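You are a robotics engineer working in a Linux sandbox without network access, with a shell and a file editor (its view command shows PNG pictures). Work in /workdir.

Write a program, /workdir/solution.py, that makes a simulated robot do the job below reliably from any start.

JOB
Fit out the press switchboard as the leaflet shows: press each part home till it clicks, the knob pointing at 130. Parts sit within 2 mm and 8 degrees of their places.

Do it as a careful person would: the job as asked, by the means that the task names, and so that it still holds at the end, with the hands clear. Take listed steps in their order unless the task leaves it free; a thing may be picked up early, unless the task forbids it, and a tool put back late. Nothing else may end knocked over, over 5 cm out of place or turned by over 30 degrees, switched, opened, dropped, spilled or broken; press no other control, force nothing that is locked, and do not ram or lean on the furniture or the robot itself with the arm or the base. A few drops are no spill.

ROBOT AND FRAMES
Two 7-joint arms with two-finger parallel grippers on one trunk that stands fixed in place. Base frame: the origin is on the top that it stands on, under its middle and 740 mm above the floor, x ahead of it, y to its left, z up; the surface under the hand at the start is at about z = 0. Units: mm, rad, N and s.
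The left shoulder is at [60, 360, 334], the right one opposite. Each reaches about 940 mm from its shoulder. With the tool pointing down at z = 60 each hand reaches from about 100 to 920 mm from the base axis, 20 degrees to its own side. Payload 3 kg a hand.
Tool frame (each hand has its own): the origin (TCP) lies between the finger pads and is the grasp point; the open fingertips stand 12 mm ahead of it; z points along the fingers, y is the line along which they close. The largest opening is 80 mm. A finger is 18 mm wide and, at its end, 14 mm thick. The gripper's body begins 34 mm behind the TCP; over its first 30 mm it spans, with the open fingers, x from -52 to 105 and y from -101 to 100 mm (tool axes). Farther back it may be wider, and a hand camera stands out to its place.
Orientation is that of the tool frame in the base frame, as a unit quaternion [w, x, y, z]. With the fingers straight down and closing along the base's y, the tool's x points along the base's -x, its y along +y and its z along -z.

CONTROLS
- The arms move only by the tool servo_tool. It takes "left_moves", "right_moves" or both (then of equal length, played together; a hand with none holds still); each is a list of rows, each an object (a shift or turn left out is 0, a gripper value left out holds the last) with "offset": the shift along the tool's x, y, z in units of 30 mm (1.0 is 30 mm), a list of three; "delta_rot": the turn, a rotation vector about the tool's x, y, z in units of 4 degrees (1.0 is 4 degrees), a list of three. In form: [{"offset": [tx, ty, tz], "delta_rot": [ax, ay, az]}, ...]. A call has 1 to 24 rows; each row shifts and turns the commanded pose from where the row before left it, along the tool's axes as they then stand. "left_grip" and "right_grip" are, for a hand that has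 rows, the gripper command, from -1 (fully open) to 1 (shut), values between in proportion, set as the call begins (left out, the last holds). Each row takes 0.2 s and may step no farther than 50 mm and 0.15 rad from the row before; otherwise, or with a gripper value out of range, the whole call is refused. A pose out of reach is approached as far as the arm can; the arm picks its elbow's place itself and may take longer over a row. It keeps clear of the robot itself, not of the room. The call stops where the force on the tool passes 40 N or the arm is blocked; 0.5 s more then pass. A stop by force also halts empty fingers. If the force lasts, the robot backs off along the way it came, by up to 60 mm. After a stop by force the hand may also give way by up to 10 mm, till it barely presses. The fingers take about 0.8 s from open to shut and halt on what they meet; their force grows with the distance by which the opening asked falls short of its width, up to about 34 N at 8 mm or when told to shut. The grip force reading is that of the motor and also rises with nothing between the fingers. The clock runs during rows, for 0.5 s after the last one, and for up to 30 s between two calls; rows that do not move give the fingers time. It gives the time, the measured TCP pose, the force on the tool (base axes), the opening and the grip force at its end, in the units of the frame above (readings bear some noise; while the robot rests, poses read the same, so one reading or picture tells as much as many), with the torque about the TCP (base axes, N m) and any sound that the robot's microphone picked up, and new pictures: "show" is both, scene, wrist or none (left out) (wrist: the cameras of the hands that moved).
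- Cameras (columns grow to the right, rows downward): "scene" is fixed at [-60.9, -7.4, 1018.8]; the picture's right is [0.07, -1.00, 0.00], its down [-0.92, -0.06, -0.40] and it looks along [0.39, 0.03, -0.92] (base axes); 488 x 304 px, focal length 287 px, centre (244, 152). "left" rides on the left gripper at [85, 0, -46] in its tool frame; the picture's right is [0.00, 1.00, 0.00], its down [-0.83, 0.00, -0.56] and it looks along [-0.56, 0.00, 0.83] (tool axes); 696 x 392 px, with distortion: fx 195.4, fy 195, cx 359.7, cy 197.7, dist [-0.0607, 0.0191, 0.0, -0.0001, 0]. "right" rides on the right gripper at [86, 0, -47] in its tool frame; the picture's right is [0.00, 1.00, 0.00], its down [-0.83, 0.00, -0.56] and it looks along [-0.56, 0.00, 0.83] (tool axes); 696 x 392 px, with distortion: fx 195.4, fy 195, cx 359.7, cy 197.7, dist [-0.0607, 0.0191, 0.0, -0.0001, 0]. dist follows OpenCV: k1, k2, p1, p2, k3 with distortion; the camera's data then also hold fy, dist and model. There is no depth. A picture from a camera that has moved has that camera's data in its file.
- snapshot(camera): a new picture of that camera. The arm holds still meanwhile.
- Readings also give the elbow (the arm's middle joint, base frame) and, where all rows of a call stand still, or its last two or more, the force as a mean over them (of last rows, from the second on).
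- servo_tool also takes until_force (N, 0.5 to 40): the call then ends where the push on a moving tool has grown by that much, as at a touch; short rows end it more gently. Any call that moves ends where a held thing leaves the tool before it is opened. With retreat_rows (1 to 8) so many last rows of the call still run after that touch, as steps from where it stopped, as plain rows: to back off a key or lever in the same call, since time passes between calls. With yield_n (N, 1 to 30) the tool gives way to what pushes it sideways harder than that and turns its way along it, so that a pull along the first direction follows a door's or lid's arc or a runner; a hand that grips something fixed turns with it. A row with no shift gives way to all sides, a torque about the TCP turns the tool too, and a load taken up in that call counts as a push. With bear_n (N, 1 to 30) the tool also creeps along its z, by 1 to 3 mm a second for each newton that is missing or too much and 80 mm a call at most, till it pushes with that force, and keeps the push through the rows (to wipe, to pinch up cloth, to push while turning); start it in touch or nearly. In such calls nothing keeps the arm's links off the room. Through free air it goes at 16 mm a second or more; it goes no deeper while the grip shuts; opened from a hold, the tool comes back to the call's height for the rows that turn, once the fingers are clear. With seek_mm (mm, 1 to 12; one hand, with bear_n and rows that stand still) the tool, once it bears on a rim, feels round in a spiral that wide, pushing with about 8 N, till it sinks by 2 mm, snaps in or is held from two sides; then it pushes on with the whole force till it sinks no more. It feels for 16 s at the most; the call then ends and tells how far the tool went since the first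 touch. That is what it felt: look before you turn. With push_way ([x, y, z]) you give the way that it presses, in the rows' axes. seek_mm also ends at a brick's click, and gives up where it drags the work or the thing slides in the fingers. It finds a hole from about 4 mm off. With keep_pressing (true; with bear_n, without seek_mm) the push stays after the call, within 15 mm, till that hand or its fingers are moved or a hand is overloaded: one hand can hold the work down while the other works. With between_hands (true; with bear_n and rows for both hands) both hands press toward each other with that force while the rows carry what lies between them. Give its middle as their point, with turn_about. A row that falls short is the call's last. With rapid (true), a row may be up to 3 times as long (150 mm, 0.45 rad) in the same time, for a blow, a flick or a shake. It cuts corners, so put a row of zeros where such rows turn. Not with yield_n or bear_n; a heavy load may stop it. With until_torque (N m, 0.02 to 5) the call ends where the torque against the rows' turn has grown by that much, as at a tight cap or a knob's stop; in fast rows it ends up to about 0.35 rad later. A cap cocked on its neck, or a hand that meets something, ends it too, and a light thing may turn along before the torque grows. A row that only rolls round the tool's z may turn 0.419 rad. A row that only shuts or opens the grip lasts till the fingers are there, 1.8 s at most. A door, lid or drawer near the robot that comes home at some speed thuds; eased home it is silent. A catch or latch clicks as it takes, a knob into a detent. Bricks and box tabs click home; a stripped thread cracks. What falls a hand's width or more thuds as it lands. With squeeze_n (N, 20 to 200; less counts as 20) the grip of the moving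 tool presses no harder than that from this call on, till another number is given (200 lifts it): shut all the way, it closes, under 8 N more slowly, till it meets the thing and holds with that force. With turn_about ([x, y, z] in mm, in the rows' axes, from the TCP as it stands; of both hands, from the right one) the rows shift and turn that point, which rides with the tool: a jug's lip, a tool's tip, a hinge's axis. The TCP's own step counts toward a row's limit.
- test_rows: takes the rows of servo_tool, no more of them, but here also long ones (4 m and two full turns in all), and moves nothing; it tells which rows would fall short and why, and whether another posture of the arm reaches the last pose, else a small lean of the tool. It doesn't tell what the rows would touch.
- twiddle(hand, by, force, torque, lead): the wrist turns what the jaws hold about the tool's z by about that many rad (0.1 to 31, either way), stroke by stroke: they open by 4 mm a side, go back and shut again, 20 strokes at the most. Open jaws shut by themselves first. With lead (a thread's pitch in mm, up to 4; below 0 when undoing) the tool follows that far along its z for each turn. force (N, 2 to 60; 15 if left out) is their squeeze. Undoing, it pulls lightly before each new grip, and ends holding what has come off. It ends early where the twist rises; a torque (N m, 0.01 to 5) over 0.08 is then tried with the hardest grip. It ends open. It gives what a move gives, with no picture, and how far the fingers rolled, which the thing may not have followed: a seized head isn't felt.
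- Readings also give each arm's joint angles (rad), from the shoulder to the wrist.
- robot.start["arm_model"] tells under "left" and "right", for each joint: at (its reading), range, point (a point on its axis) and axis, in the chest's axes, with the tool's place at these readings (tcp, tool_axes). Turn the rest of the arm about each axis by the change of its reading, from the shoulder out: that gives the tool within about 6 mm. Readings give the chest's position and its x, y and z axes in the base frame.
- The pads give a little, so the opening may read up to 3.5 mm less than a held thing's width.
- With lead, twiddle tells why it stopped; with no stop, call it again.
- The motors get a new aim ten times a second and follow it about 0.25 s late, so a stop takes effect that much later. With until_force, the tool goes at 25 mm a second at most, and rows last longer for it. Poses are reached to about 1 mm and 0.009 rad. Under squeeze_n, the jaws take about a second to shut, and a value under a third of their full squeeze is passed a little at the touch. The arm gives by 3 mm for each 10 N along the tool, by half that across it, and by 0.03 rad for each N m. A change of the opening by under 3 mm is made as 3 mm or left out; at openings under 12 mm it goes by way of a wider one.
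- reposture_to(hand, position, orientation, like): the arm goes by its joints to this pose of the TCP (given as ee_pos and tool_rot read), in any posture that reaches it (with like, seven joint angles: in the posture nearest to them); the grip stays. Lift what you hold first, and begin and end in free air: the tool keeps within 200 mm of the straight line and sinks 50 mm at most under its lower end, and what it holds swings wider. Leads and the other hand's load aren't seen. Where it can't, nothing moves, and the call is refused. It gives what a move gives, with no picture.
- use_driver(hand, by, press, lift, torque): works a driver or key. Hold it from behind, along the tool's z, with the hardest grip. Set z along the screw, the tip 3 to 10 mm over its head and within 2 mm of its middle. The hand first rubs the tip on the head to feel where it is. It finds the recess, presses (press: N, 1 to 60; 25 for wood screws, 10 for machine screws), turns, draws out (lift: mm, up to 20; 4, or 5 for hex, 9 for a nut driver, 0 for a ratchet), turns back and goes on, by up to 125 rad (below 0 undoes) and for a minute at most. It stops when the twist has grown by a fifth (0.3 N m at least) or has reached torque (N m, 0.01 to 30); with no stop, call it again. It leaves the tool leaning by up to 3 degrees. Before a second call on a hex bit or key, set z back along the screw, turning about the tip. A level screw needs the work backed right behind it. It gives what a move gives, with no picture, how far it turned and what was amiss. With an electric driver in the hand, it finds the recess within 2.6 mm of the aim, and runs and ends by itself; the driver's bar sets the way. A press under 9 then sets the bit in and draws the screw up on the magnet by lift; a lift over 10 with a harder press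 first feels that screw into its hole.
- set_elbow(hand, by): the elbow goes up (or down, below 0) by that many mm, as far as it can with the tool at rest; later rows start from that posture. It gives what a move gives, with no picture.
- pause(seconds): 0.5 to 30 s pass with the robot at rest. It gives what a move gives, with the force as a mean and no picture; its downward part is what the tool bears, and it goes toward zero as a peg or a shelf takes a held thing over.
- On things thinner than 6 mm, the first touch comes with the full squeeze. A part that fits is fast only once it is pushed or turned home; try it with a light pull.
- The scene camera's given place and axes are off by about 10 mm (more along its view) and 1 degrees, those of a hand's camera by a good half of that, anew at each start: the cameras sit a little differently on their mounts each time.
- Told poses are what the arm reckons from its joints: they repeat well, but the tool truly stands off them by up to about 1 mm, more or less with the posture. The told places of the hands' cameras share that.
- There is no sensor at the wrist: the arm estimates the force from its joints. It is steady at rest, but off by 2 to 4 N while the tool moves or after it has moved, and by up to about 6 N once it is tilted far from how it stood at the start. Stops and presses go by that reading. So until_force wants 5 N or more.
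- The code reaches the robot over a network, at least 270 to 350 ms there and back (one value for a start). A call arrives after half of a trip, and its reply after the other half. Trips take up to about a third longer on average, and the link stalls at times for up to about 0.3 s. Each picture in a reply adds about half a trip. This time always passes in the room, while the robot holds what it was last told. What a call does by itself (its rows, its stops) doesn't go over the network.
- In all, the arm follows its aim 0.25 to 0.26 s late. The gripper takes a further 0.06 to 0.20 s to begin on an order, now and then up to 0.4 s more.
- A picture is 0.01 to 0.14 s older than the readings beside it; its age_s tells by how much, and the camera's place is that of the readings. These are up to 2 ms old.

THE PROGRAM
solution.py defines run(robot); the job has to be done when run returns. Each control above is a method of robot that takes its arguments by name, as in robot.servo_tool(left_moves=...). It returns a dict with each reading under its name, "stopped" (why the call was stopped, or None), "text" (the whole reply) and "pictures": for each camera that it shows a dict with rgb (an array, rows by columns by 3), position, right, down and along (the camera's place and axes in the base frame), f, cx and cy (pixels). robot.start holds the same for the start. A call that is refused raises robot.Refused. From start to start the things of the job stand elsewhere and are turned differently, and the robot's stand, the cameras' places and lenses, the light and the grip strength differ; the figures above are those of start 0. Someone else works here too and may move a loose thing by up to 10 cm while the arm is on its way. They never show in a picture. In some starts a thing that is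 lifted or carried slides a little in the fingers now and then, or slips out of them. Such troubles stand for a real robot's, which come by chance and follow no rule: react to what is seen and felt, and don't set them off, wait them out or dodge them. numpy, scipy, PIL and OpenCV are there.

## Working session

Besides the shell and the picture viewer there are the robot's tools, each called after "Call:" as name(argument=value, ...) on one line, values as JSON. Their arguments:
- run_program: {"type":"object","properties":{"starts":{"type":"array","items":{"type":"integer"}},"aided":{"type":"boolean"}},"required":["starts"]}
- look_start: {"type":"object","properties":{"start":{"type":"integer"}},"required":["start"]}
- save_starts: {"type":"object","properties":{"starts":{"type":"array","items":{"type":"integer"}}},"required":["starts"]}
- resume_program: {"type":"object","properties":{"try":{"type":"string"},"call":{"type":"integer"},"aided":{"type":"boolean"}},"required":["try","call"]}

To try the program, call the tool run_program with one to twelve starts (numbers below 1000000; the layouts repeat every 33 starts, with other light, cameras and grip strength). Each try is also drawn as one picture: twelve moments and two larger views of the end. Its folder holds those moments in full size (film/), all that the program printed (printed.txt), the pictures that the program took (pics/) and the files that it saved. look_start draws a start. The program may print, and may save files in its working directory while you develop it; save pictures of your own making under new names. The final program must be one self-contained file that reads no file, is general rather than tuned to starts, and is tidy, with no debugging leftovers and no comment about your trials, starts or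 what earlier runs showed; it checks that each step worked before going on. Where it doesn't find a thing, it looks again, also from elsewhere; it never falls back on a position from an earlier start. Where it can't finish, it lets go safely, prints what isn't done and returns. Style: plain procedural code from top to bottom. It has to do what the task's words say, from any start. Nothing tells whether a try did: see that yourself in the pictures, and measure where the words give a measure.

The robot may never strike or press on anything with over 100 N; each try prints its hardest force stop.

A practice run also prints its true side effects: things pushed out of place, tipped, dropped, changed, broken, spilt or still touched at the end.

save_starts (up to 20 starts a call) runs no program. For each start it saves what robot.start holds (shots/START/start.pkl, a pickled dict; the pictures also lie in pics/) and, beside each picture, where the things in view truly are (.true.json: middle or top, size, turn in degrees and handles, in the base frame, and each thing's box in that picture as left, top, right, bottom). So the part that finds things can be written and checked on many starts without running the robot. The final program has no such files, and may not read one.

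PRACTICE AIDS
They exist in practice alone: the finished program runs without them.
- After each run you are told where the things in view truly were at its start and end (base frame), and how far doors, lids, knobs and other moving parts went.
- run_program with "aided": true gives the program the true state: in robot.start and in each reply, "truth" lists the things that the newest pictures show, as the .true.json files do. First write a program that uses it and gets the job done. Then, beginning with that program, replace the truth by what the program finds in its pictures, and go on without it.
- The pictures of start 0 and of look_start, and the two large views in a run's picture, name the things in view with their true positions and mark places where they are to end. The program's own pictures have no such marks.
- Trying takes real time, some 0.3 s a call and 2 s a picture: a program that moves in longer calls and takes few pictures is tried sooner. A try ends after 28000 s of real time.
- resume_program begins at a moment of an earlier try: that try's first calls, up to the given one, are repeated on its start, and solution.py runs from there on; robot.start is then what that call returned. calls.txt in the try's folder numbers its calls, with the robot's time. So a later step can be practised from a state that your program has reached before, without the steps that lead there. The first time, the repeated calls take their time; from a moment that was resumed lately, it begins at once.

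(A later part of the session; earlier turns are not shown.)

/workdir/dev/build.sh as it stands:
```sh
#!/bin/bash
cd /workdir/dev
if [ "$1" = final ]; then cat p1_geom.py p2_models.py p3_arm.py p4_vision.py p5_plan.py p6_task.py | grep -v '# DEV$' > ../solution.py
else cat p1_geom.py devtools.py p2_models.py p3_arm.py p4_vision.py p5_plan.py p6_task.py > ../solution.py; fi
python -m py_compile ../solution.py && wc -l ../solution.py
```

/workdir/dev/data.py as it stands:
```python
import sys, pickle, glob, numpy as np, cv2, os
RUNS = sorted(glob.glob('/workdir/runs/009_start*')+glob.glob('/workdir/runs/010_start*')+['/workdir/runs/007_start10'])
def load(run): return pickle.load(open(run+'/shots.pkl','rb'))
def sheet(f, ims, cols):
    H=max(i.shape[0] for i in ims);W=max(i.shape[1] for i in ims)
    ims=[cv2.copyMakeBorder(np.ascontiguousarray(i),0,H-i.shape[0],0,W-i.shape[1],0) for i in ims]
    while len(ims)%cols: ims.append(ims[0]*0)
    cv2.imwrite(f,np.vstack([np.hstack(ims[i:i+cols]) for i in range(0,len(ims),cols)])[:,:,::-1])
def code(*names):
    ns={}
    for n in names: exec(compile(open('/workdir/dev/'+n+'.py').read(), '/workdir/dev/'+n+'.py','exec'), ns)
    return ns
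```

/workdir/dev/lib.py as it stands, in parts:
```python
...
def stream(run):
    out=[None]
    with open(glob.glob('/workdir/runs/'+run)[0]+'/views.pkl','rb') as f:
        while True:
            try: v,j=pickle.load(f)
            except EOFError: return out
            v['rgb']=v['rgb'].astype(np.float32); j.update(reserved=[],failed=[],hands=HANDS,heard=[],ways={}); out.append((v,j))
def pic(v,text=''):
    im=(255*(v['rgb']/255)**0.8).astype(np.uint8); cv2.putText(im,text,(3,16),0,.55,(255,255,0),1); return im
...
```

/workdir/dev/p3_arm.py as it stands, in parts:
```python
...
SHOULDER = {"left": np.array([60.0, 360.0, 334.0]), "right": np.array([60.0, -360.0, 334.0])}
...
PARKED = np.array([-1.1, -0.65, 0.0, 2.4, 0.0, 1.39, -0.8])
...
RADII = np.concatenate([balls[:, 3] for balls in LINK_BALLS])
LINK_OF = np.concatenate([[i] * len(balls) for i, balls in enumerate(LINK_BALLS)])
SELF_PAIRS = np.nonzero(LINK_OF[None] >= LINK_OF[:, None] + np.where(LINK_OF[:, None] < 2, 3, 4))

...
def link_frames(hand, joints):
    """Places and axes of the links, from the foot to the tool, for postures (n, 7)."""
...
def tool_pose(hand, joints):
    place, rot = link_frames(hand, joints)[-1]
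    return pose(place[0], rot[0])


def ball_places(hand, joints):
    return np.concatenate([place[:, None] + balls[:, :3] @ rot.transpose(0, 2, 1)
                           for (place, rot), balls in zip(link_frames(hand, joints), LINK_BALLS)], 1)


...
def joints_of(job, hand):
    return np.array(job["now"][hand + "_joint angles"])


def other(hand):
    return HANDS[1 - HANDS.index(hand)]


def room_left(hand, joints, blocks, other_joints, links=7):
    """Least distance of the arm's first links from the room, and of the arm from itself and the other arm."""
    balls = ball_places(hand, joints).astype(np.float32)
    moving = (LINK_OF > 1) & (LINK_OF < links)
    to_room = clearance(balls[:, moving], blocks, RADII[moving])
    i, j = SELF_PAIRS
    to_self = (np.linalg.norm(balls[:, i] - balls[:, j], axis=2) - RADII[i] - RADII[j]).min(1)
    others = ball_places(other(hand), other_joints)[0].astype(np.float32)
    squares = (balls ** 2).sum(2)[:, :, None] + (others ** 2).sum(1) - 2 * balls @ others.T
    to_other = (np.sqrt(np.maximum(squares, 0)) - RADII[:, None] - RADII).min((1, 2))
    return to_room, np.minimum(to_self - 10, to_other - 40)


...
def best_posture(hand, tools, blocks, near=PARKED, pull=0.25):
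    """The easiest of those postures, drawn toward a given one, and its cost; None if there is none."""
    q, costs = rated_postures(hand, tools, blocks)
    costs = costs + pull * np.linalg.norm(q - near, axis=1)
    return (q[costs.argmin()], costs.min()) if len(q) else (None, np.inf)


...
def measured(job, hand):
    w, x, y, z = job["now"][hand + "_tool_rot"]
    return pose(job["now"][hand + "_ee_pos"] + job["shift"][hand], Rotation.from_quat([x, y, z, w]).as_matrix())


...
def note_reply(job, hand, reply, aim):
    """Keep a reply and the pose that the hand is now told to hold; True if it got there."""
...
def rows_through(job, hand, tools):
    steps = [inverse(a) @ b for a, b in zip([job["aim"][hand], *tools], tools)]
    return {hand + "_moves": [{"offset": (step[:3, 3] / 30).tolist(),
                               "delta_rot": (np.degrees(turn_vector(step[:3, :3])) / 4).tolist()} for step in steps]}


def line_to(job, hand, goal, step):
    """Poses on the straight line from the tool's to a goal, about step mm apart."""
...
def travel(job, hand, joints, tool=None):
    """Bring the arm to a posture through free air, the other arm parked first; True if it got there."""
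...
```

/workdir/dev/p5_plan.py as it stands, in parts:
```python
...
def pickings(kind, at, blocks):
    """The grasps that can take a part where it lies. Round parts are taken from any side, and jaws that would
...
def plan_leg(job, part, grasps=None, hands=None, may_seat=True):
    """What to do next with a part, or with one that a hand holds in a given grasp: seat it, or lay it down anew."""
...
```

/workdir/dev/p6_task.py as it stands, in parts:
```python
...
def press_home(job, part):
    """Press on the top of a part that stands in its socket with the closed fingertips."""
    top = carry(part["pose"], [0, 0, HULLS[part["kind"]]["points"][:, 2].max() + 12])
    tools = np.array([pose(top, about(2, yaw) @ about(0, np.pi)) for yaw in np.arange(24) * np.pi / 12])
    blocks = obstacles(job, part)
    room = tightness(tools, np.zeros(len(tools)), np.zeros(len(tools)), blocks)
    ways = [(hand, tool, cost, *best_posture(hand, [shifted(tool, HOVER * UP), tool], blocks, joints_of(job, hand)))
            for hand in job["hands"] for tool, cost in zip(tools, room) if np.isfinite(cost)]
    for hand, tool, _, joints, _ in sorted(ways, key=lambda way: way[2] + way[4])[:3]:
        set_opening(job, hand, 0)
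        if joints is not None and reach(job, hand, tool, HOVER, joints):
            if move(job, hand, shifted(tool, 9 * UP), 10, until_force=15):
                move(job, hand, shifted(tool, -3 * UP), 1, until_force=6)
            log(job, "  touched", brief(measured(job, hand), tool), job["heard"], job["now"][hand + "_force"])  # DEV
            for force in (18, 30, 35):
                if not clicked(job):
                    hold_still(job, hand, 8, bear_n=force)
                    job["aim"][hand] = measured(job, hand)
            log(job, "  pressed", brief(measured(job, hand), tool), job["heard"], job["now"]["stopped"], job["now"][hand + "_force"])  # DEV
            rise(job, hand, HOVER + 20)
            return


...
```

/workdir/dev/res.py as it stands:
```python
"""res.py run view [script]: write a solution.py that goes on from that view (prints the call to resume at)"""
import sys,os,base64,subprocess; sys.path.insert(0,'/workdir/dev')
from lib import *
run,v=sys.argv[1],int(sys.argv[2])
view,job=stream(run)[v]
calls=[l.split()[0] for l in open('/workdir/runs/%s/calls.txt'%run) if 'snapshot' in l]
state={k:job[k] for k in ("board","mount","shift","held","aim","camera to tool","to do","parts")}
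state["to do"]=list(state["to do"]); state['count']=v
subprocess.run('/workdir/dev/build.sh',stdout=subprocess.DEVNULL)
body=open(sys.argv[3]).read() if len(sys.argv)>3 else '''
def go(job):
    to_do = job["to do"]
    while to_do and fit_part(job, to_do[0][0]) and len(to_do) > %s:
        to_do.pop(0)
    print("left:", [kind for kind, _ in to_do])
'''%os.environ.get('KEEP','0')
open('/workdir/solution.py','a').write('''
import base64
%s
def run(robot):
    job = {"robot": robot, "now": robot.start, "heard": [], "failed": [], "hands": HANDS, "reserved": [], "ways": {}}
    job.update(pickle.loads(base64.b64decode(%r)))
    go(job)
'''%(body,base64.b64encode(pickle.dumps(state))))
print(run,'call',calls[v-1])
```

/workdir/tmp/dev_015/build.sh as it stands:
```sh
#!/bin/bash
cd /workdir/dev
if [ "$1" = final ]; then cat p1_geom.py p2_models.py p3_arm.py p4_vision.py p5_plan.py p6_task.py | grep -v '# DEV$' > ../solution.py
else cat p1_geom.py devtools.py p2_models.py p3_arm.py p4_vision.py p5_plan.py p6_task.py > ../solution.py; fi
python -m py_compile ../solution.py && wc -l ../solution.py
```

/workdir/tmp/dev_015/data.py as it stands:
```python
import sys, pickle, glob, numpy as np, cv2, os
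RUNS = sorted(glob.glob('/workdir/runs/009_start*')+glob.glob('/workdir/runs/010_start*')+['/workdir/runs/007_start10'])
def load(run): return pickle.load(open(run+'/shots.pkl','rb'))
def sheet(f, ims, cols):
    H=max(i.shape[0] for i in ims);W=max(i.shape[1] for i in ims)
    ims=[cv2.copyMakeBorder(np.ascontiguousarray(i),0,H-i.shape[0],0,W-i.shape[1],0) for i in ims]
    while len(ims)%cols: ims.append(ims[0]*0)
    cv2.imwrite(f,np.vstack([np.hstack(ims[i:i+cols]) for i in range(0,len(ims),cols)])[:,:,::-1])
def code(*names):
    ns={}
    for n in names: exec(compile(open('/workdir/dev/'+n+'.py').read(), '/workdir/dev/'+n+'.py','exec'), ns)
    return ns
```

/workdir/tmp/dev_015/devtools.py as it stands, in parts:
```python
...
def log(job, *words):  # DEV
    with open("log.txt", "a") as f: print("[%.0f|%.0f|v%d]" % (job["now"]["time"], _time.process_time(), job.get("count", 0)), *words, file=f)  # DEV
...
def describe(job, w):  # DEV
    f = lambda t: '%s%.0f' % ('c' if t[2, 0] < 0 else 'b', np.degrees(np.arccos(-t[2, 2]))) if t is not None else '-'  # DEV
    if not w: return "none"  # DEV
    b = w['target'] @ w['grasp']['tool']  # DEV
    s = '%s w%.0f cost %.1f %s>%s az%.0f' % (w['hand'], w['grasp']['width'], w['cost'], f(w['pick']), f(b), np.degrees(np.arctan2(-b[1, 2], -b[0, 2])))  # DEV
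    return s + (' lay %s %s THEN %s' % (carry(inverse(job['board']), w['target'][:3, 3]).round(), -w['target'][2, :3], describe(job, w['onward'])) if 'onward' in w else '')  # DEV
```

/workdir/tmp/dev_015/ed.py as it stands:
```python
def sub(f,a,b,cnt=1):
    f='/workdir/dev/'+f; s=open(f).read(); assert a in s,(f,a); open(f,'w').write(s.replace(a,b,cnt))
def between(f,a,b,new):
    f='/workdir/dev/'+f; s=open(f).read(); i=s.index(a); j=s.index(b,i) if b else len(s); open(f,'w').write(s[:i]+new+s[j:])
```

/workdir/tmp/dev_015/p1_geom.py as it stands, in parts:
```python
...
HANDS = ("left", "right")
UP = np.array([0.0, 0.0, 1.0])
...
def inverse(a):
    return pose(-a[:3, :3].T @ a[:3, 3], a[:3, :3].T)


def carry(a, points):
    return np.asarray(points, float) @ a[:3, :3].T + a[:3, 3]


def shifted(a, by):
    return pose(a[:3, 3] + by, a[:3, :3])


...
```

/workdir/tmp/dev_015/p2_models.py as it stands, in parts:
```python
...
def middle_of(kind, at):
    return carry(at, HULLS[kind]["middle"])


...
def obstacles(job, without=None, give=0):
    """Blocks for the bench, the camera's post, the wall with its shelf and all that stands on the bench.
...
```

```bash
cd /workdir; export OMP_NUM_THREADS=1 OPENBLAS_NUM_THREADS=1; cat > tmp/ref.py <<'E'
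import sys; sys.path.insert(0,'/workdir/dev')
from lib import *
seen=set()
for f in sorted(glob.glob('/workdir/runs/023_*/log.txt')+glob.glob('/workdir/runs/019_*/log.txt')):
    for l in open(f):
        m=re.search(r'refused (\w+) (\[.*?\]) (\[.*?\]) (.*)',l)
        if m:
            h,a,b=m.group(1),np.array(eval(m.group(2))),np.array(eval(m.group(3)))
            key=(h,*np.round(b*2))
            if key in seen: continue
            seen.add(key)
            fr=link_frames(h,b); balls=ball_places(h,b[None])[0]; oth=ball_places(other(h),PARKED[None])[0]
            i,j=SELF_PAIRS
            ds=np.linalg.norm(balls[i]-balls[j],axis=1)-RADII[i]-RADII[j]
            do=(np.linalg.norm(balls[:,None]-oth,axis=2)-RADII[:,None]-RADII)
            print(f.split('/')[-2][:3]+f.split('/')[-2][9:],h[0],b,'tcp',fr[-1][0][0].round().astype(int),'elb',fr[3][0][0].round().astype(int),'self %.0f oth %.0f step %.1f'%(ds.min(),do.min(),np.abs(a-b).max()))
E
python tmp/ref.py | sed 's/  */ /g' | cut -c1-150 | sort -k2,2 -s | head -70
```

```text
01918 l [-0.97 0.62 2.03 2.98 -1.35 1.06 1.45] tcp [209 116 135] elb [208 445 612] self 60 oth 277 step 0.8
01918 l [ 0.98 0.84 0.33 1.33 -0.02 1.2 1.53] tcp [ 268 -309 138] elb [198 106 487] self 343 oth 55 step 1.2
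01918 l [-1.75 0.88 1.64 2.93 -1.34 0.87 -2.94] tcp [349 274 117] elb [ 98 611 540] self 66 oth 494 step 0.5
01918 l [-1.52 0.83 1.86 2.86 -1.22 1.33 -3.18] tcp [341 277 147] elb [150 573 565] self 94 oth 446 step 0.6
01918 l [-0.96 0.94 1.48 2.97 -0.99 0.84 -1.53] tcp [141 120 102] elb [276 526 514] self 52 oth 310 step 0.5
01918 l [-0.9 0.84 1.88 2.97 -0.93 1.02 1.06] tcp [128 113 140] elb [257 482 564] self 59 oth 269 step 1.1
01922 l [ 1.26 0.63 -0.07 1.72 -0.08 0.37 1.92] tcp [ 335 -337 178] elb [143 121 541] self 343 oth 78 step 0.9
01922 l [ 0.77 0.94 0.66 1.42 -0.15 1.01 -2. ] tcp [ 223 -333 120] elb [236 119 468] self 342 oth 67 step 1.6
01922 l [ 1.05 1.05 0.32 0.97 0.03 1.2 -0.12] tcp [ 274 -385 141] elb [193 76 423] self 343 oth 59 step 1.1
01922 l [ 0.75 1.28 1.06 1.02 -0.76 1.34 -1.69] tcp [ 236 -375 129] elb [241 93 386] self 331 oth 60 step 1.2
01922 l [ 0.84 1.18 0.81 0.95 -0.78 1.26 -1.37] tcp [ 314 -383 138] elb [225 86 402] self 338 oth 77 step 0.8
01922 l [ 0.85 1.18 0.79 0.95 -0.76 1.26 0.19] tcp [ 312 -381 132] elb [223 85 401] self 338 oth 75 step 0.7
01924 l [ 0.4 -0.19 -0.87 2.94 -2.2 -0.28 0.82] tcp [321 330 147] elb [ 78 421 654] self 56 oth 455 step 2.8
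01925 l [1.22 0.7 0.02 1.56 0.24 0.82 1.84] tcp [ 273 -326 143] elb [150 109 523] self 348 oth 65 step 1.2
01926 l [ 0.07 -0.27 -1.02 2.94 -2.4 -0.19 1.68] tcp [297 459 143] elb [ 22 433 650] self 33 oth 452 step 0.9
01926 l [-1.06 0.28 1.21 2.56 2.53 -0.51 0.66] tcp [363 369 128] elb [184 423 630] self 126 oth 487 step 1.6
01926 l [-0.18 1.18 1.45 2.98 -1.66 2.27 -0.04] tcp [204 176 118] elb [366 332 445] self 47 oth 271 step 0.9
01927 l [1.05 0.75 0.24 1.61 0.05 0.49 1.84] tcp [ 282 -359 135] elb [179 113 511] self 342 oth 70 step 1.1
01927 l [ 0.84 0.91 0.52 1.39 -0.29 0.71 -3.1 ] tcp [ 299 -379 139] elb [225 114 471] self 344 oth 52 step 1.2
01927 l [ 0.69 0.83 0.69 1.52 -0.45 0.72 -1.91] tcp [ 291 -360 180] elb [240 144 500] self 347 oth 76 step 1.1
01927 l [ 0.72 0.92 0.67 1.52 -0.26 0.61 -1.45] tcp [ 263 -371 134] elb [245 130 474] self 339 oth 83 step 0.4
01927 l [ 1.23 0.6 -0.01 1.84 0.14 0.32 1.76] tcp [ 308 -312 149] elb [143 128 548] self 337 oth 73 step 2.0
01929 l [-1.68 1.02 1.6 2.96 -0.88 1.32 0.98] tcp [220 275 115] elb [113 635 501] self 56 oth 470 step 0.9
01931 l [-0.6 -0.88 1.24 2.86 0.6 0.56 -0.9 ] tcp [427 257 235] elb [-83 168 556] self 72 oth 241 step 1.8
01931 l [-0.01 0.17 0.77 2.01 1.22 0.55 -1.88] tcp [ 532 -118 378] elb [172 304 635] self 263 oth 336 step 1.6
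01931 l [-0.74 0.29 1.91 2.87 -1.72 1.25 -0.67] tcp [305 88 159] elb [160 346 645] self 90 oth 262 step 0.4
01931 l [ 0.13 0.43 1.08 2.93 -1.89 1.75 -0.12] tcp [307 141 125] elb [216 266 605] self 71 oth 285 step 1.1
01931 l [-0.86 0.3 2.04 2.93 -1.76 1.36 -0.51] tcp [311 110 173] elb [153 356 647] self 75 oth 269 step 0.2
01931 l [-0.74 0.39 1.91 2.94 -1.81 1.44 -0.51] tcp [308 108 170] elb [182 366 637] self 68 oth 270 step 0.3
01932 l [ 0.78 1.2 1.03 1. -1.07 1.25 1.84] tcp [ 298 -407 181] elb [231 92 409] self 340 oth 56 step 0.9
0230 l [-0.88 1.19 1.75 2.98 -1.11 1.56 1.29] tcp [145 180 133] elb [306 530 465] self 54 oth 293 step 0.4
0230 l [-1.1 0.88 1.57 2.95 -0.83 1.26 0.82] tcp [158 217 102] elb [244 540 535] self 53 oth 374 step 0.4
0230 l [ 1.41 -0.33 -1. 2.83 1.34 -0.33 -1.77] tcp [459 298 194] elb [119 431 647] self 25 oth 481 step 0.9
0230 l [0.99 0.91 0.3 1.28 0.2 1.23 0.98] tcp [ 247 -316 116] elb [203 98 466] self 346 oth 59 step 0.7
0231 l [-1.82 0.96 1.64 2.92 -1.35 1.02 0.12] tcp [350 308 115] elb [ 77 628 520] self 70 oth 490 step 0.5
0231 l [-1.83 0.71 1.67 2.9 -1.23 0.8 -0.59] tcp [364 318 112] elb [ 88 574 579] self 76 oth 489 step 0.7
0232 l [ 0.87 1. 0.58 1.16 -0.53 1.13 -0.9 ] tcp [ 313 -358 139] elb [221 99 447] self 346 oth 79 step 1.2
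02326 l [-0.18 1.15 1.46 2.98 -1.65 2.25 -0.04] tcp [206 176 121] elb [362 332 455] self 48 oth 270 step 0.9
02326 l [-1.02 0.28 1.65 2.53 -1.06 1.26 -2.39] tcp [440 220 187] elb [173 386 639] self 194 oth 373 step 0.4
02326 l [-0.92 0.38 1.7 2.56 -1.14 1.35 -2.78] tcp [410 178 187] elb [190 396 631] self 186 oth 314 step 0.5
02326 l [-0.88 0.43 1.8 2.63 -1.16 1.41 -3.18] tcp [364 154 186] elb [195 397 629] self 165 oth 269 step 0.6
02326 l [-0.47 0.53 1.49 2.68 -1.3 1.45 -3.41] tcp [315 137 127] elb [245 362 603] self 146 oth 243 step 0.8
02331 l [-0.14 -0.46 1.34 2.86 -1.3 0.55 -0.75] tcp [304 85 160] elb [-51 263 626] self 91 oth 243 step 0.7
0234 l [ 1.37 -1.25 -1.35 2.97 -1.19 1.5 0.9 ] tcp [287 296 147] elb [ 80 664 451] self 56 oth 478 step 2.9
0234 l [-1.94 0.69 1.47 2.92 -2.09 0.38 -2. ] tcp [386 330 117] elb [ 62 583 572] self 57 oth 483 step 0.5
0234 l [-1.79 0.41 1.66 2.92 -1.75 0.17 -2.24] tcp [371 253 130] elb [114 494 627] self 69 oth 487 step 0.6
0234 l [-1.53 0.5 1.64 2.94 -1.47 0.27 -2.63] tcp [338 180 128] elb [148 503 614] self 62 oth 430 step 0.9
0234 l [-1.24 0.7 1.56 2.92 -1.42 0.43 -2.86] tcp [288 112 129] elb [204 526 575] self 68 oth 351 step 0.9
0234 l [-0.68 1. 1.27 2.85 -1.7 0.49 -3.1 ] tcp [152 25 103] elb [327 474 484] self 92 oth 251 step 1.1
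0234 l [ 1.28 0.11 -0.33 2.62 1.46 0.13 1.23] tcp [370 41 129] elb [118 260 640] self 119 oth 298 step 1.1
0234 l [ 2.66 -0.25 -1.81 2.54 1.14 0.57 -1.06] tcp [317 -41 173] elb [183 334 635] self 112 oth 256 step 0.6
0235 l [ 0.78 1.2 1.04 1. -1.08 1.26 1.84] tcp [ 296 -407 183] elb [230 92 410] self 340 oth 55 step 0.9
0236 l [-0.25 -0.07 0.74 2.51 -1.71 0.14 0.11] tcp [480 77 232] elb [111 316 653] self 213 oth 376 step 1.3
01927 r [-1.06 -0.53 1.08 2.78 -2. -0.04 -2.16] tcp [ 437 -353 185] elb [ 62 -214 626] self 54 oth 274 step 3.9
01927 r [-0.67 -0. 0.78 2.56 -1.73 0.09 -1.67] tcp [ 521 -241 190] elb [ 142 -351 650] self 117 oth 411 step 0.8
02331 r [ 1.78 -0.24 -1.25 2.59 1.87 -0.03 -0.65] tcp [ 475 -182 195] elb [ 147 -392 647] self 157 oth 452 step 0.8
02331 r [ 1.78 0.02 -1.08 2.46 1.32 0.29 0.09] tcp [485 -37 230] elb [ 122 -301 649] self 224 oth 341 step 1.2
02331 r [ 2.16 -0.16 -1.23 2.24 1.48 0.12 -0.08] tcp [476 87 370] elb [ 137 -336 650] self 287 oth 275 step 1.1
02331 r [ 2.03 -0.15 -1.01 2.34 1.63 0.06 -0.25] tcp [418 85 327] elb [ 124 -332 653] self 259 oth 244 step 0.7
0237 r [-0.9 0.17 1.54 2.7 -0.69 1.2 -3.33] tcp [ 322 -251 127] elb [ 159 -353 645] self 90 oth 372 step 1.0
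```

```bash
cd /workdir; export OMP_NUM_THREADS=1 OPENBLAS_NUM_THREADS=1; cat > tmp/go1.py <<'E'
def go(job):
    robot = job["robot"]
    def rep(hand, q):
        tool = tool_pose(hand, np.array(q)); x, y, z, w = Rotation.from_matrix(tool[:3, :3]).as_quat().tolist()
        try:
            r = robot.reposture_to(hand=hand, position=tool[:3, 3].tolist(), orientation=[w, x, y, z], like=list(q))
            note_reply(job, hand, r, measured(job, hand)); job["aim"][hand] = measured(job, hand); return True
        except robot.Refused: return False
    travel(job, "right", PARKED)
    pre = np.array([0.62, 0.59, 0.61, 1.71, -0.52, 1.32, -1.31])
    travel(job, "left", pre)
    goals = [[0.84, 1.18, 0.81, 0.96, -0.78, 1.26, -1.37], [1.23, 0.6, -0.01, 1.84, 0.14, 0.32, 1.76], [0.72, 0.92, 0.67, 1.52, -0.26, 0.61, -1.45]]
    for park in (PARKED, [-1.6, -0.3, 0, 2.4, 0, 1.04, -0.8], [-1.9, 0.1, 0, 2.0, 0, 1.04, -0.8]):
        print("park", park, travel(job, "right", np.array(park)) if park is PARKED else rep("right", park))
        for g in goals:
            tool = tool_pose("left", np.array(g))
            up = shifted(tool, 30 * UP)
            q = best_posture("left", [up], [], np.array(g), 5)[0]
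            text = robot.test_rows(**rows_through(job, "left", line_to(job, "left", up, 20)))["text"]
            ok = q is not None and rep("left", q.tolist())
            print(ok, np.round(joints_of(job, "left"), 2).tolist(), room_left("left", q[None], [], joints_of(job, "right"))[1] + 40, text[:260].replace("\n", " / "))
            if ok:
                print("   back", rep("left", pre.tolist()))
E
python dev/res.py 023_start7 40 tmp/go1.py; python dev/res.py 023_start7 37 tmp/go1.py
```

```text
023_start7 call 141
023_start7 call 102
```

Call:
resume_program(try="023_start7", call=102, aided=true)

```text
start 7: the program ran to its end; ended at 256 s after 30 calls; force stops 0; side effects: none; picture: runs/025_start7/film.png
truly, at the start (base frame, mm): fuse carrier middle [327.0, 4.0, 24.0], turned -62.0 degrees; fuse carrier middle [361.0, -156.0, 24.0], turned 9.0 degrees; heater relay middle [248.0, -178.0, 27.0], turned 168.0 degrees; press timer middle [425.0, -160.0, 49.0], turned -90.0 degrees; red pilot lamp middle [237.0, -611.0, 23.0], turned 139.0 degrees; green pilot lamp middle [262.0, -811.0, 11.0], turned 40.0 degrees; heat knob middle [288.0, -659.0, 22.0], turned -32.0 degrees; terminal cover middle [463.0, -594.0, 23.0], turned -174.0 degrees; switchboard leaflet middle [617.0, -587.0, 133.0], turned -91.0 degrees; press switchboard middle [365.0, -370.0, 41.0], turned -90.0 degrees; blue work shorts middle [626.0, -30.0, 33.0], its own corners (two of the hem, then the upper outer ends) [[574.0, -22.0, 1.0], [579.0, -139.0, 1.0], [687.0, -153.0, 3.0], [714.0, -4.0, 3.0]], the middle of its top edge [642.0, -108.0, 1.0], 18% lying open; electrical parts board middle [365.0, -370.0, 13.0], turned -90.0 degrees
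truly, at the end (base frame, mm): fuse carrier middle [327.0, 4.0, 24.0], turned -62.0 degrees; fuse carrier middle [361.0, -156.0, 24.0], turned 9.0 degrees; heater relay middle [248.0, -178.0, 27.0], turned 168.0 degrees; press timer middle [425.0, -160.0, 49.0], turned -90.0 degrees; red pilot lamp middle [237.0, -611.0, 23.0], turned 139.0 degrees; green pilot lamp middle [262.0, -811.0, 11.0], turned 40.0 degrees; heat knob middle [288.0, -659.0, 22.0], turned -32.0 degrees; terminal cover middle [463.0, -594.0, 23.0], turned -174.0 degrees; press switchboard middle [365.0, -370.0, 41.0], turned -90.0 degrees; electrical parts board middle [365.0, -370.0, 13.0], turned -90.0 degrees; blue work shorts middle [626.0, -30.0, 33.0], its own corners (two of the hem, then the upper outer ends) [[574.0, -22.0, 1.0], [579.0, -139.0, 1.0], [687.0, -153.0, 3.0], [714.0, -4.0, 3.0]], the middle of its top edge [642.0, -108.0, 1.0], 18% lying open
park [-1.1 -0.7  0.   2.4  0.   1.4 -0.8] True
False [-1.06, -0.66, -0.04, 2.41, -0.02, 1.39, -0.78] [77.8] left hand would fall short: row 14, 15, 16, 17, 18, 19, 20, 21, 22, 23, 24 (row 14: the arm would meet the robot's body; short by 16.0 mm and 0.052 rad; no clear posture reaches the last pose from here; it does with the tool turned by [-0.262, -0.07, 0.0] rad 
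False [-1.06, -0.66, -0.04, 2.41, -0.02, 1.39, -0.78] [55.1] every row is in reach
False [-1.06, -0.66, -0.04, 2.41, -0.02, 1.39, -0.78] [71.6] left hand would fall short: row 22, 23, 24 (row 22: the arm would meet the other arm; short by 23.0 mm and 0.07 rad; another posture of the arm reaches the last pose)
park [-1.6, -0.3, 0, 2.4, 0, 1.04, -0.8] True
False [-1.05, -0.66, -0.04, 2.4, -0.02, 1.39, -0.78] [77.9] left hand would fall short: row 14, 15, 16, 17, 18, 19, 20, 21, 22, 23, 24 (row 14: the arm would meet the robot's body; short by 16.0 mm and 0.052 rad; no clear posture reaches the last pose from here; it does with the tool turned by [-0.262, -0.07, 0.0] rad 
True [1.25, 0.55, -0.03, 1.84, 0.14, 0.38, 1.76] [50.] every row is in reach
   back True
True [0.7, 0.87, 0.69, 1.52, -0.24, 0.65, -1.45] [62.4] every row is in reach
   back True
park [-1.9, 0.1, 0, 2.0, 0, 1.04, -0.8] True
False [0.62, 0.59, 0.61, 1.71, -0.52, 1.32, -1.31] [79.] every row is in reach
True [1.23, 0.55, -0.02, 1.84, 0.13, 0.37, 1.77] [54.6] every row is in reach
   back True
True [0.71, 0.87, 0.68, 1.52, -0.24, 0.65, -1.45] [64.7] every row is in reach
   back True
```

```bash
cd /workdir; export OMP_NUM_THREADS=1 OPENBLAS_NUM_THREADS=1; cat > tmp/go1.py <<'E'
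def go(job):
    robot = job["robot"]
    def rep(hand, q):
        tool = tool_pose(hand, np.array(q)); x, y, z, w = Rotation.from_matrix(tool[:3, :3]).as_quat().tolist()
        try:
            r = robot.reposture_to(hand=hand, position=tool[:3, 3].tolist(), orientation=[w, x, y, z], like=list(q))
            note_reply(job, hand, r, measured(job, hand)); job["aim"][hand] = measured(job, hand); return True
        except robot.Refused: return False
    travel(job, "right", PARKED)
    pre = np.array([0.62, 0.59, 0.61, 1.71, -0.52, 1.32, -1.31])
    travel(job, "left", pre)
    goals = [[0.84, 1.18, 0.81, 0.96, -0.78, 1.26, -1.37], [1.23, 0.6, -0.01, 1.84, 0.14, 0.32, 1.76], [0.72, 0.92, 0.67, 1.52, -0.26, 0.61, -1.45],
      [0.98,0.84,0.33,1.33,-0.02,1.2,1.53],[0.77,0.94,0.66,1.42,-0.15,1.01,-2.],[1.05,1.05,0.32,0.97,0.03,1.2,-0.12],[0.75,1.28,1.06,1.02,-0.76,1.34,-1.69],
      [1.22,0.7,0.02,1.56,0.24,0.82,1.84],[0.84,0.91,0.52,1.39,-0.29,0.71,-3.1],[0.69,0.83,0.69,1.52,-0.45,0.72,-1.91],[0.78,1.2,1.03,1.,-1.07,1.25,1.84],[0.87,1.,0.58,1.16,-0.53,1.13,-0.9]]
    for park in (PARKED.tolist(), [-1.6, -0.3, 0, 2.4, 0, 1.04, -0.8], [-1.6, 0.1, 0, 2.0, 0, 1.04, -0.8], [-1.2, 0.0, 0, 2.2, 0, 0.94, -0.8]):
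        print("park", park, rep("right", park), tool_pose("right", np.array(park))[:3, 3])
        out = []
        for g in goals:
            g = np.array(g); g[6] = np.clip(g[6], -2.5, 1.5)
            rep("left", [0.62, 0.59, 0.61, 1.71, -0.52, 1.32, g[6]])
            ok = rep("left", g.tolist())
            text = ""
            if not ok:
                text = robot.test_rows(**rows_through(job, "left", line_to(job, "left", tool_pose("left", g), 20)))["text"]
                text = "body" if "body" in text else "other" if "other arm" in text else "reach" if "every row" in text else text[50:130]
            out.append("%s%.0f" % ("ok" if ok else "NO-" + text, room_left("left", g[None], [], joints_of(job, "right"))[1][0] + 40))
        rep("left", pre.tolist())
        print(out)
E
python dev/res.py 023_start7 37 tmp/go1.py
```

```text
023_start7 call 102
```

Call:
resume_program(try="023_start7", call=102, aided=true)

```text
start 7: the program ran to its end; ended at 476 s after 142 calls; force stops 0; side effects: none; picture: runs/026_start7/film.png
truly, at the start (base frame, mm): fuse carrier middle [327.0, 4.0, 24.0], turned -62.0 degrees; fuse carrier middle [361.0, -156.0, 24.0], turned 9.0 degrees; heater relay middle [248.0, -178.0, 27.0], turned 168.0 degrees; press timer middle [425.0, -160.0, 49.0], turned -90.0 degrees; red pilot lamp middle [237.0, -611.0, 23.0], turned 139.0 degrees; green pilot lamp middle [262.0, -811.0, 11.0], turned 40.0 degrees; heat knob middle [288.0, -659.0, 22.0], turned -32.0 degrees; terminal cover middle [463.0, -594.0, 23.0], turned -174.0 degrees; switchboard leaflet middle [617.0, -587.0, 133.0], turned -91.0 degrees; press switchboard middle [365.0, -370.0, 41.0], turned -90.0 degrees; blue work shorts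 middle [626.0, -30.0, 33.0], its own corners (two of the hem, then the upper outer ends) [[574.0, -22.0, 1.0], [579.0, -139.0, 1.0], [687.0, -153.0, 3.0], [714.0, -4.0, 3.0]], the middle of its top edge [642.0, -108.0, 1.0], 18% lying open; electrical parts board middle [365.0, -370.0, 13.0], turned -90.0 degrees
truly, at the end (base frame, mm): fuse carrier middle [327.0, 4.0, 24.0], turned -62.0 degrees; fuse carrier middle [361.0, -156.0, 24.0], turned 9.0 degrees; heater relay middle [248.0, -178.0, 27.0], turned 168.0 degrees; press timer middle [425.0, -160.0, 49.0], turned -90.0 degrees; red pilot lamp middle [237.0, -611.0, 23.0], turned 139.0 degrees; green pilot lamp middle [262.0, -811.0, 11.0], turned 40.0 degrees; heat knob middle [288.0, -659.0, 22.0], turned -32.0 degrees; terminal cover middle [463.0, -594.0, 23.0], turned -174.0 degrees; press switchboard middle [365.0, -370.0, 41.0], turned -90.0 degrees; electrical parts board middle [365.0, -370.0, 13.0], turned -90.0 degrees; blue work shorts middle [626.0, -30.0, 33.0], its own corners (two of the hem, then the upper outer ends) [[574.0, -22.0, 1.0], [579.0, -139.0, 1.0], [687.0, -153.0, 3.0], [714.0, -4.0, 3.0]], the middle of its top edge [642.0, -108.0, 1.0], 18% lying open
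park [-1.1, -0.65, 0.0, 2.4, 0.0, 1.39, -0.8] True [ 221.2 -676.7  441.4]
['NO-other75', 'ok72', 'NO-reach84', 'NO-reach55', 'NO-reach67', 'NO-reach61', 'NO-other61', 'NO-reach55', 'NO-reach80', 'ok77', 'NO-other57', 'NO-reach80']
park [-1.6, -0.3, 0, 2.4, 0, 1.04, -0.8] True [  47.  -806.7  330.8]
['NO-other75', 'ok71', 'ok82', 'NO-reach52', 'NO-reach67', 'NO-reach44', 'NO-other55', 'NO-reach49', 'ok65', 'ok73', 'NO-other43', 'NO-reach79']
park [-1.6, 0.1, 0, 2.0, 0, 1.04, -0.8] True [  43.2 -934.8  310.7]
['NO-other75', 'ok71', 'ok81', 'NO-reach51', 'NO-reach67', 'NO-reach45', 'NO-other55', 'NO-reach49', 'ok65', 'ok73', 'NO-other44', 'NO-reach79']
park [-1.2, 0.0, 0, 2.2, 0, 0.94, -0.8] True [ 252.  -853.8  283.9]
['NO-other72', 'ok70', 'ok80', 'NO-reach51', 'NO-reach67', 'NO-reach51', 'NO-other59', 'NO-reach50', 'NO-reach71', 'ok73', 'NO-other49', 'NO-reach79']
```

```bash
cd /workdir; export OMP_NUM_THREADS=1 OPENBLAS_NUM_THREADS=1; cat > tmp/a.py <<'E'
import sys; sys.path.insert(0,'/workdir/dev')
from lib import *
goals = [[0.84, 1.18, 0.81, 0.96, -0.78, 1.26, -1.37], [1.23, 0.6, -0.01, 1.84, 0.14, 0.32, 1.76], [0.72, 0.92, 0.67, 1.52, -0.26, 0.61, -1.45],
      [0.98,0.84,0.33,1.33,-0.02,1.2,1.53],[0.77,0.94,0.66,1.42,-0.15,1.01,-2.],[1.05,1.05,0.32,0.97,0.03,1.2,-0.12],[0.75,1.28,1.06,1.02,-0.76,1.34,-1.69],
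      [1.22,0.7,0.02,1.56,0.24,0.82,1.84],[0.84,0.91,0.52,1.39,-0.29,0.71,-3.1],[0.69,0.83,0.69,1.52,-0.45,0.72,-1.91],[0.78,1.2,1.03,1.,-1.07,1.25,1.84],[0.87,1.,0.58,1.16,-0.53,1.13,-0.9]]
res=['NO NO NO NO','ok ok ok ok','NO ok ok ok','NO NO NO NO','NO NO NO NO','NO NO NO NO','NO NO NO NO','NO NO NO NO','NO ok ok NO','ok ok ok ok','NO NO NO NO','NO NO NO NO']
for g,r in zip(goals,res):
    g=np.array(g); g[6]=np.clip(g[6],-2.5,1.5); b=ball_places('left',g[None])[0]; fr=link_frames('left',g)
    d=np.linalg.norm(b[:,:2]-[60,-360],axis=1)-RADII; s=np.linalg.norm(b-[60,-360,334],axis=1)-RADII
    print(r,'axis %.0f ball %d z %.0f | shoulder %.0f ball %d'%(d.min(),d.argmin(),b[d.argmin(),2],s.min(),s.argmin()),'wrist',fr[4][0][0].round(),np.linalg.norm(fr[4][0][0]-[60,-360,334]).round())
print(LINK_OF)
E
python tmp/a.py
```

```text
NO NO NO NO axis 186 ball 32 z 200 | shoulder 198 ball 17 wrist [ 305. -293.  341.] 254.0
ok ok ok ok axis 141 ball 33 z 213 | shoulder 180 ball 33 wrist [ 251. -164.  308.] 275.0
NO ok ok ok axis 156 ball 32 z 209 | shoulder 195 ball 32 wrist [ 286. -219.  299.] 268.0
NO NO NO NO axis 120 ball 33 z 220 | shoulder 159 ball 33 wrist [ 298. -249.  353.] 264.0
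NO NO NO NO axis 129 ball 32 z 196 | shoulder 181 ball 32 wrist [ 282. -240.  316.] 254.0
NO NO NO NO axis 135 ball 21 z 220 | shoulder 162 ball 22 wrist [ 306. -292.  343.] 255.0
NO NO NO NO axis 128 ball 32 z 204 | shoulder 176 ball 32 wrist [ 291. -292.  331.] 241.0
NO NO NO NO axis 119 ball 33 z 223 | shoulder 157 ball 33 wrist [ 263. -221.  342.] 246.0
NO ok ok NO axis 175 ball 29 z 216 | shoulder 189 ball 31 wrist [ 299. -238.  315.] 269.0
ok ok ok ok axis 171 ball 32 z 244 | shoulder 191 ball 32 wrist [ 296. -216.  353.] 277.0
NO NO NO NO axis 122 ball 33 z 233 | shoulder 153 ball 33 wrist [ 283. -296.  376.] 236.0
NO NO NO NO axis 177 ball 21 z 197 | shoulder 198 ball 22 wrist [ 305. -271.  346.] 260.0
[0 0 0 0 1 1 1 2 2 2 2 2 3 3 4 4 4 4 5 5 5 6 6 6 6 6 6 6 6 6 6 6 6 6 6 6 6 6 6 6 6 6 6]
```

```bash
cd /workdir; export OMP_NUM_THREADS=1 OPENBLAS_NUM_THREADS=1; cat > tmp/ref.py <<'E'
import sys; sys.path.insert(0,'/workdir/dev')
from lib import *
np.set_printoptions(precision=1)
seen=set(); out=[]
for f in sorted(glob.glob('/workdir/runs/023_*/log.txt')+glob.glob('/workdir/runs/019_*/log.txt')):
    L=open(f).read().splitlines()
    for k,l in enumerate(L):
        m=re.search(r'refused (\w+) (\[.*?\]) (\[.*?\]) (.*)',l)
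        if m:
            h,a,b=m.group(1),np.array(eval(m.group(2))),np.array(eval(m.group(3)))
            key=(h,*np.round(b*2))
            if key in seen: continue
            seen.add(key)
            q=np.linspace(a,b,12); fr=link_frames(h,q); w=fr[4][0]
            do=np.linalg.norm(w-SHOULDER[other(h)],axis=1); ds=np.linalg.norm(w-SHOULDER[h],axis=1)
            if do.min()<277: continue
            nx=L[k+1] if k+1<len(L) else ''
            out.append('%s%s %s w %s own %.0f/%.0f/%.0f q6 %.1f/%.1f %s'%(f.split('/')[-2][9:],h[0],b,w[-1].round().astype(int),ds[0],ds.min(),ds[-1],a[5],b[5],('FAIL '+('body' if 'body' in nx else nx.split('glide failed')[1][:30])) if 'glide failed' in nx else ''))
print('\n'.join(' '.join(o.split()) for o in out))
E
python tmp/ref.py | cut -c1-140
```

```text
18l [-1. 0.6 2. 3. -1.4 1.1 1.4] w [165 155 352] own 427/231/231 q6 1.1/1.1
18l [-1.8 0.9 1.6 2.9 -1.3 0.9 -2.9] w [307 361 320] own 337/247/247 q6 1.3/0.9
18l [-1.5 0.8 1.9 2.9 -1.2 1.3 -3.2] w [313 273 370] own 412/270/270 q6 1.2/1.3
18l [-1. 0.9 1.5 3. -1. 0.8 -1.5] w [232 207 289] own 321/234/234 q6 1.3/0.8
18l [-0.9 0.8 1.9 3. -0.9 1. 1.1] w [180 160 354] own 264/234/234 q6 0.8/1.0
24l [ 0.4 -0.2 -0.9 2.9 -2.2 -0.3 0.8] w [279 467 320] own 299/244/244 q6 0.9/-0.3
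26l [ 0.1 -0.3 -1. 2.9 -2.4 -0.2 1.7] w [207 555 325] own 264/244/244 q6 0.1/-0.2 FAIL body
26l [-1.1 0.3 1.2 2.6 2.5 -0.5 0.7] w [421 311 338] own 260/260/365 q6 0.5/-0.5
26l [-0.2 1.2 1.4 3. -1.7 2.3 -0. ] w [ 65 133 290] own 296/231/231 q6 2.0/2.3 FAIL body
27l [ 0.7 0.8 0.7 1.5 -0.5 0.7 -1.9] w [ 296 -216 353] own 648/623/623 q6 0.8/0.7
27r [-1.1 -0.5 1.1 2.8 -2. -0. -2.2] w [ 350 -344 392] own 257/257/296 q6 0.9/-0.0
27r [-0.7 -0. 0.8 2.6 -1.7 0.1 -1.7] w [ 420 -320 374] own 289/289/365 q6 -0.4/0.1
29l [-1.7 1. 1.6 3. -0.9 1.3 1. ] w [296 342 315] own 412/238/238 q6 1.3/1.3
31l [-0.6 -0.9 1.2 2.9 0.6 0.6 -0.9] w [268 195 382] own 352/270/270 q6 -0.5/0.6 FAIL left None [ 6.8 -12.4 7. ]
31l [-0. 0.2 0.8 2. 1.2 0.6 -1.9] w [431 40 502] own 432/432/518 q6 -0.6/0.6
31l [-0.7 0.3 1.9 2.9 -1.7 1.2 -0.7] w [159 112 329] own 321/267/267 q6 0.8/1.2
31l [ 0.1 0.4 1.1 2.9 -1.9 1.8 -0.1] w [118 136 248] own 267/247/247 q6 1.1/1.8 FAIL body
31l [-0.9 0.3 2. 2.9 -1.8 1.4 -0.5] w [148 129 326] own 267/247/247 q6 1.1/1.4 FAIL body
31l [-0.7 0.4 1.9 2.9 -1.8 1.4 -0.5] w [146 132 324] own 267/244/244 q6 1.1/1.4 FAIL body
0l [-0.9 1.2 1.8 3. -1.1 1.6 1.3] w [192 171 353] own 299/231/231 q6 1.3/1.6
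0l [-1.1 0.9 1.6 3. -0.8 1.3 0.8] w [255 222 305] own 215/215/241 q6 1.2/1.3
0l [ 1.4 -0.3 -1. 2.8 1.3 -0.3 -1.8] w [316 249 360] own 305/280/280 q6 0.4/-0.3
1l [-1.8 1. 1.6 2.9 -1.4 1. 0.1] w [310 379 325] own 337/251/251 q6 1.5/1.0
1l [-1.8 0.7 1.7 2.9 -1.2 0.8 -0.6] w [316 383 322] own 321/257/257 q6 0.6/0.8
26l [-0.2 1.1 1.5 3. -1.6 2.2 -0. ] w [ 66 133 291] own 296/231/231 q6 2.0/2.2 FAIL body
26l [-1. 0.3 1.6 2.5 -1.1 1.3 -2.4] w [367 154 389] own 359/359/374 q6 1.0/1.3
26l [-0.9 0.4 1.7 2.6 -1.1 1.4 -2.8] w [329 120 389] own 362/362/365 q6 1.0/1.4
26l [-0.9 0.4 1.8 2.6 -1.2 1.4 -3.2] w [278 100 386] own 346/343/343 q6 0.9/1.4
26l [-0.5 0.5 1.5 2.7 -1.3 1.4 -3.4] w [232 81 328] own 321/321/328 q6 0.9/1.4
31l [-0.1 -0.5 1.3 2.9 -1.3 0.6 -0.8] w [164 111 334] own 305/270/270 q6 0.4/0.6
31r [ 1.8 -0.2 -1.2 2.6 1.9 -0. -0.7] w [ 368 -192 392] own 293/293/355 q6 -0.5/-0.0
31r [ 1.8 0. -1.1 2.5 1.3 0.3 0.1] w [ 357 -108 400] own 389/389/395 q6 -0.1/0.3
31r [ 2.2 -0.2 -1.2 2.2 1.5 0.1 -0.1] w [334 -32 498] own 487/458/458 q6 -0.4/0.1 FAIL right None [ 0.1 0.1 -0.6] [
31r [ 2. -0.1 -1. 2.3 1.6 0.1 -0.2] w [286 -22 474] own 498/430/430 q6 -0.2/0.1 FAIL right None [0.3 0.2 0.1] [-0.
4l [ 1.4 -1.2 -1.4 3. -1.2 1.5 0.9] w [292 344 366] own 260/234/234 q6 0.9/1.5
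4l [-1.9 0.7 1.5 2.9 -2.1 0.4 -2. ] w [292 443 287] own 334/251/251 q6 0.9/0.4
4l [-1.8 0.4 1.7 2.9 -1.8 0.2 -2.2] w [308 378 306] own 273/251/251 q6 0.2/0.2
4l [-1.5 0.5 1.6 2.9 -1.5 0.3 -2.6] w [298 315 304] own 289/244/244 q6 -0.1/0.3
4l [-1.2 0.7 1.6 2.9 -1.4 0.4 -2.9] w [286 257 301] own 293/251/251 q6 -0.4/0.4
4l [-0.7 1. 1.3 2.9 -1.7 0.5 -3.1] w [239 171 251] own 340/273/273 q6 -0.4/0.5
4l [ 1.3 0.1 -0.3 2.6 1.5 0.1 1.2] w [261 78 322] own 280/280/346 q6 -0.3/0.1
4l [ 2.7 -0.2 -1.8 2.5 1.1 0.6 -1.1] w [310 88 357] own 401/371/371 q6 1.1/0.6
6l [-0.2 -0.1 0.7 2.5 -1.7 0.1 0.1] w [387 182 408] own 280/280/380 q6 -0.3/0.1
7r [-0.9 0.2 1.5 2.7 -0.7 1.2 -3.3] w [ 318 -169 336] own 406/321/321 q6 1.1/1.2
```

```bash
cd /workdir/dev; export OMP_NUM_THREADS=1 OPENBLAS_NUM_THREADS=1; python - <<'E'
from ed import *
sub('p3_arm.py','''    """Least distance of the arm's first links from the room, and of the arm from itself and the other arm."""''',
'''    """Least distance of the arm's first links from the room, and the room that the arm has from the robot itself."""''')
sub('p3_arm.py','''    return to_room, np.minimum(to_self - 10, to_other - 40)''',
'''    wrist = balls[:, WRIST_BALL]
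    to_shoulder, to_trunk = np.linalg.norm(wrist - SHOULDER[other(hand)], axis=1), np.linalg.norm(wrist[:, :2], axis=1)
    return to_room, np.min([to_self - 10, to_other - 40, to_shoulder - 262, to_trunk - 195], axis=0)''')
sub('p3_arm.py','''SELF_PAIRS =''','''WRIST_BALL = np.nonzero(LINK_OF == 4)[0][-1]
SELF_PAIRS =''')
sub('p6_task.py','for force in (18, 30, 35):','for force in (18, 30):')
E
cd ..
cat > tmp/cases.py <<'E'
import sys; sys.path.insert(0,'/workdir/dev')
from lib import *
CASES=[('019_start25','fuse'),('018_start18','fuse'),('019_start28','fuse'),('023_start30','fuse'),('023_start22','timer'),('016_start10','fuse')]
def load(run,kind):
    S=stream(run); view,job=S[-1]
    if run=='023_start22':
        view,job=S[38]; job['to do']=job['to do'][3:]
        for p in job['parts'][:3]: p['pose']=None
    job['held']=dict.fromkeys(HANDS)
    return S,job
if __name__=='__main__':
    ims=[]
    for run,kind in CASES:
        S,job=load(run,kind)
        for part in job['parts']:
            if part['kind']==kind and not part['seated']:
                at=part['pose']
                if at is None:
                    view=S[-1][0]; print(run,'pose unknown', part['guess'] is not None)
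                    L=[l for l in open('/workdir/runs/%s/log.txt'%run) if 'measured' in l][-1]; print(L[:150]); continue
                g=pickings(kind,at,obstacles(job,part)); print(run,kind,middle_of(kind,at).round(),carry(inverse(job['board']),middle_of(kind,at)).round(),-at[2,:3],len(g),describe(job,plan_leg(job,part)))
        ims.append(pic(S[-1][0] if run!='023_start22' else S[24][0],run))
    cv2.imwrite('/workdir/tmp/o.png',np.vstack([np.hstack(ims[i:i+2]) for i in (0,2,4)])[...,::-1])
E
python tmp/cases.py
```

```text
019_start25 fuse [361. 172.  24.] [ -4. 192.  23.] [ 0.   -0.96  0.28] 0 none
019_start25 pose unknown True
[328|26|v44]   pressed [-0.1 -0.5  0.5] [0.2 0.  0. ] ['snap'] stopped in row 5 (left hand): the force on the tool passed its limit at 40 N (the readi
018_start18 pose unknown True
[369|34|v47] measured fuse left 0.58 (array([  3.2, 191.9,  23.1]), array([ 0. , -1. ,  0.3]), [269])

019_start28 pose unknown True
[347|27|v48]   pressed [-0.1 -0.8 -0.5] [-0.2  0.2  0.1] ['snap'] stopped in row 5 (right hand): the force on the tool passed its limit at 40 N (the r
019_start28 fuse [ 138. -217.   12.] [-177.  152.   11.] [ 0.   -0.96  0.28] 2299 none
023_start30 fuse [ 211. -384.   20.] [-154.   87.   20.] [-0.3  -0.93  0.22] 2112 right w26 cost 16.0 b13>c16 az120 lay [-247. -204.   12.] [-0. -1. -0.] THEN right w44 cost 5.1 b42>c64 az90
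023_start30 pose unknown True
[304|34|v43]   pushed [0.4 2.9 3.1] [-1.1  0.  -0. ] [] stopped in row 10 (right hand): it sank and bears again, or is held from two sides; the comman
023_start22 timer [ 223. -347.   33.] [-142.   23.   32.] [-0.01  1.   -0.01] 7040 right w67 cost 11.6 b35>b36 az-120 lay [ -40. -309.   34.] [-0.  1. -0.] THEN right w44 cost 1.9 b46>c44 az-90Traceback (most recent call last):
  File "/workdir/tmp/cases.py", line 14, in <module>
    S,job=load(run,kind)
          ~~~~^^^^^^^^^^
  File "/workdir/tmp/cases.py", line 5, in load
    S=stream(run); view,job=S[-1]
  File "/workdir/dev/lib.py", line 9, in stream
    with open(glob.glob('/workdir/runs/'+run)[0]+'/views.pkl','rb') as f:
         ~~~~^^^^^^^^^^^^^^^^^^^^^^^^^^^^^^^^^^^^^^^^^^^^^^^^^^^^^^
FileNotFoundError: [Errno 2] No such file or directory: '/workdir/runs/016_start10/views.pkl'
```

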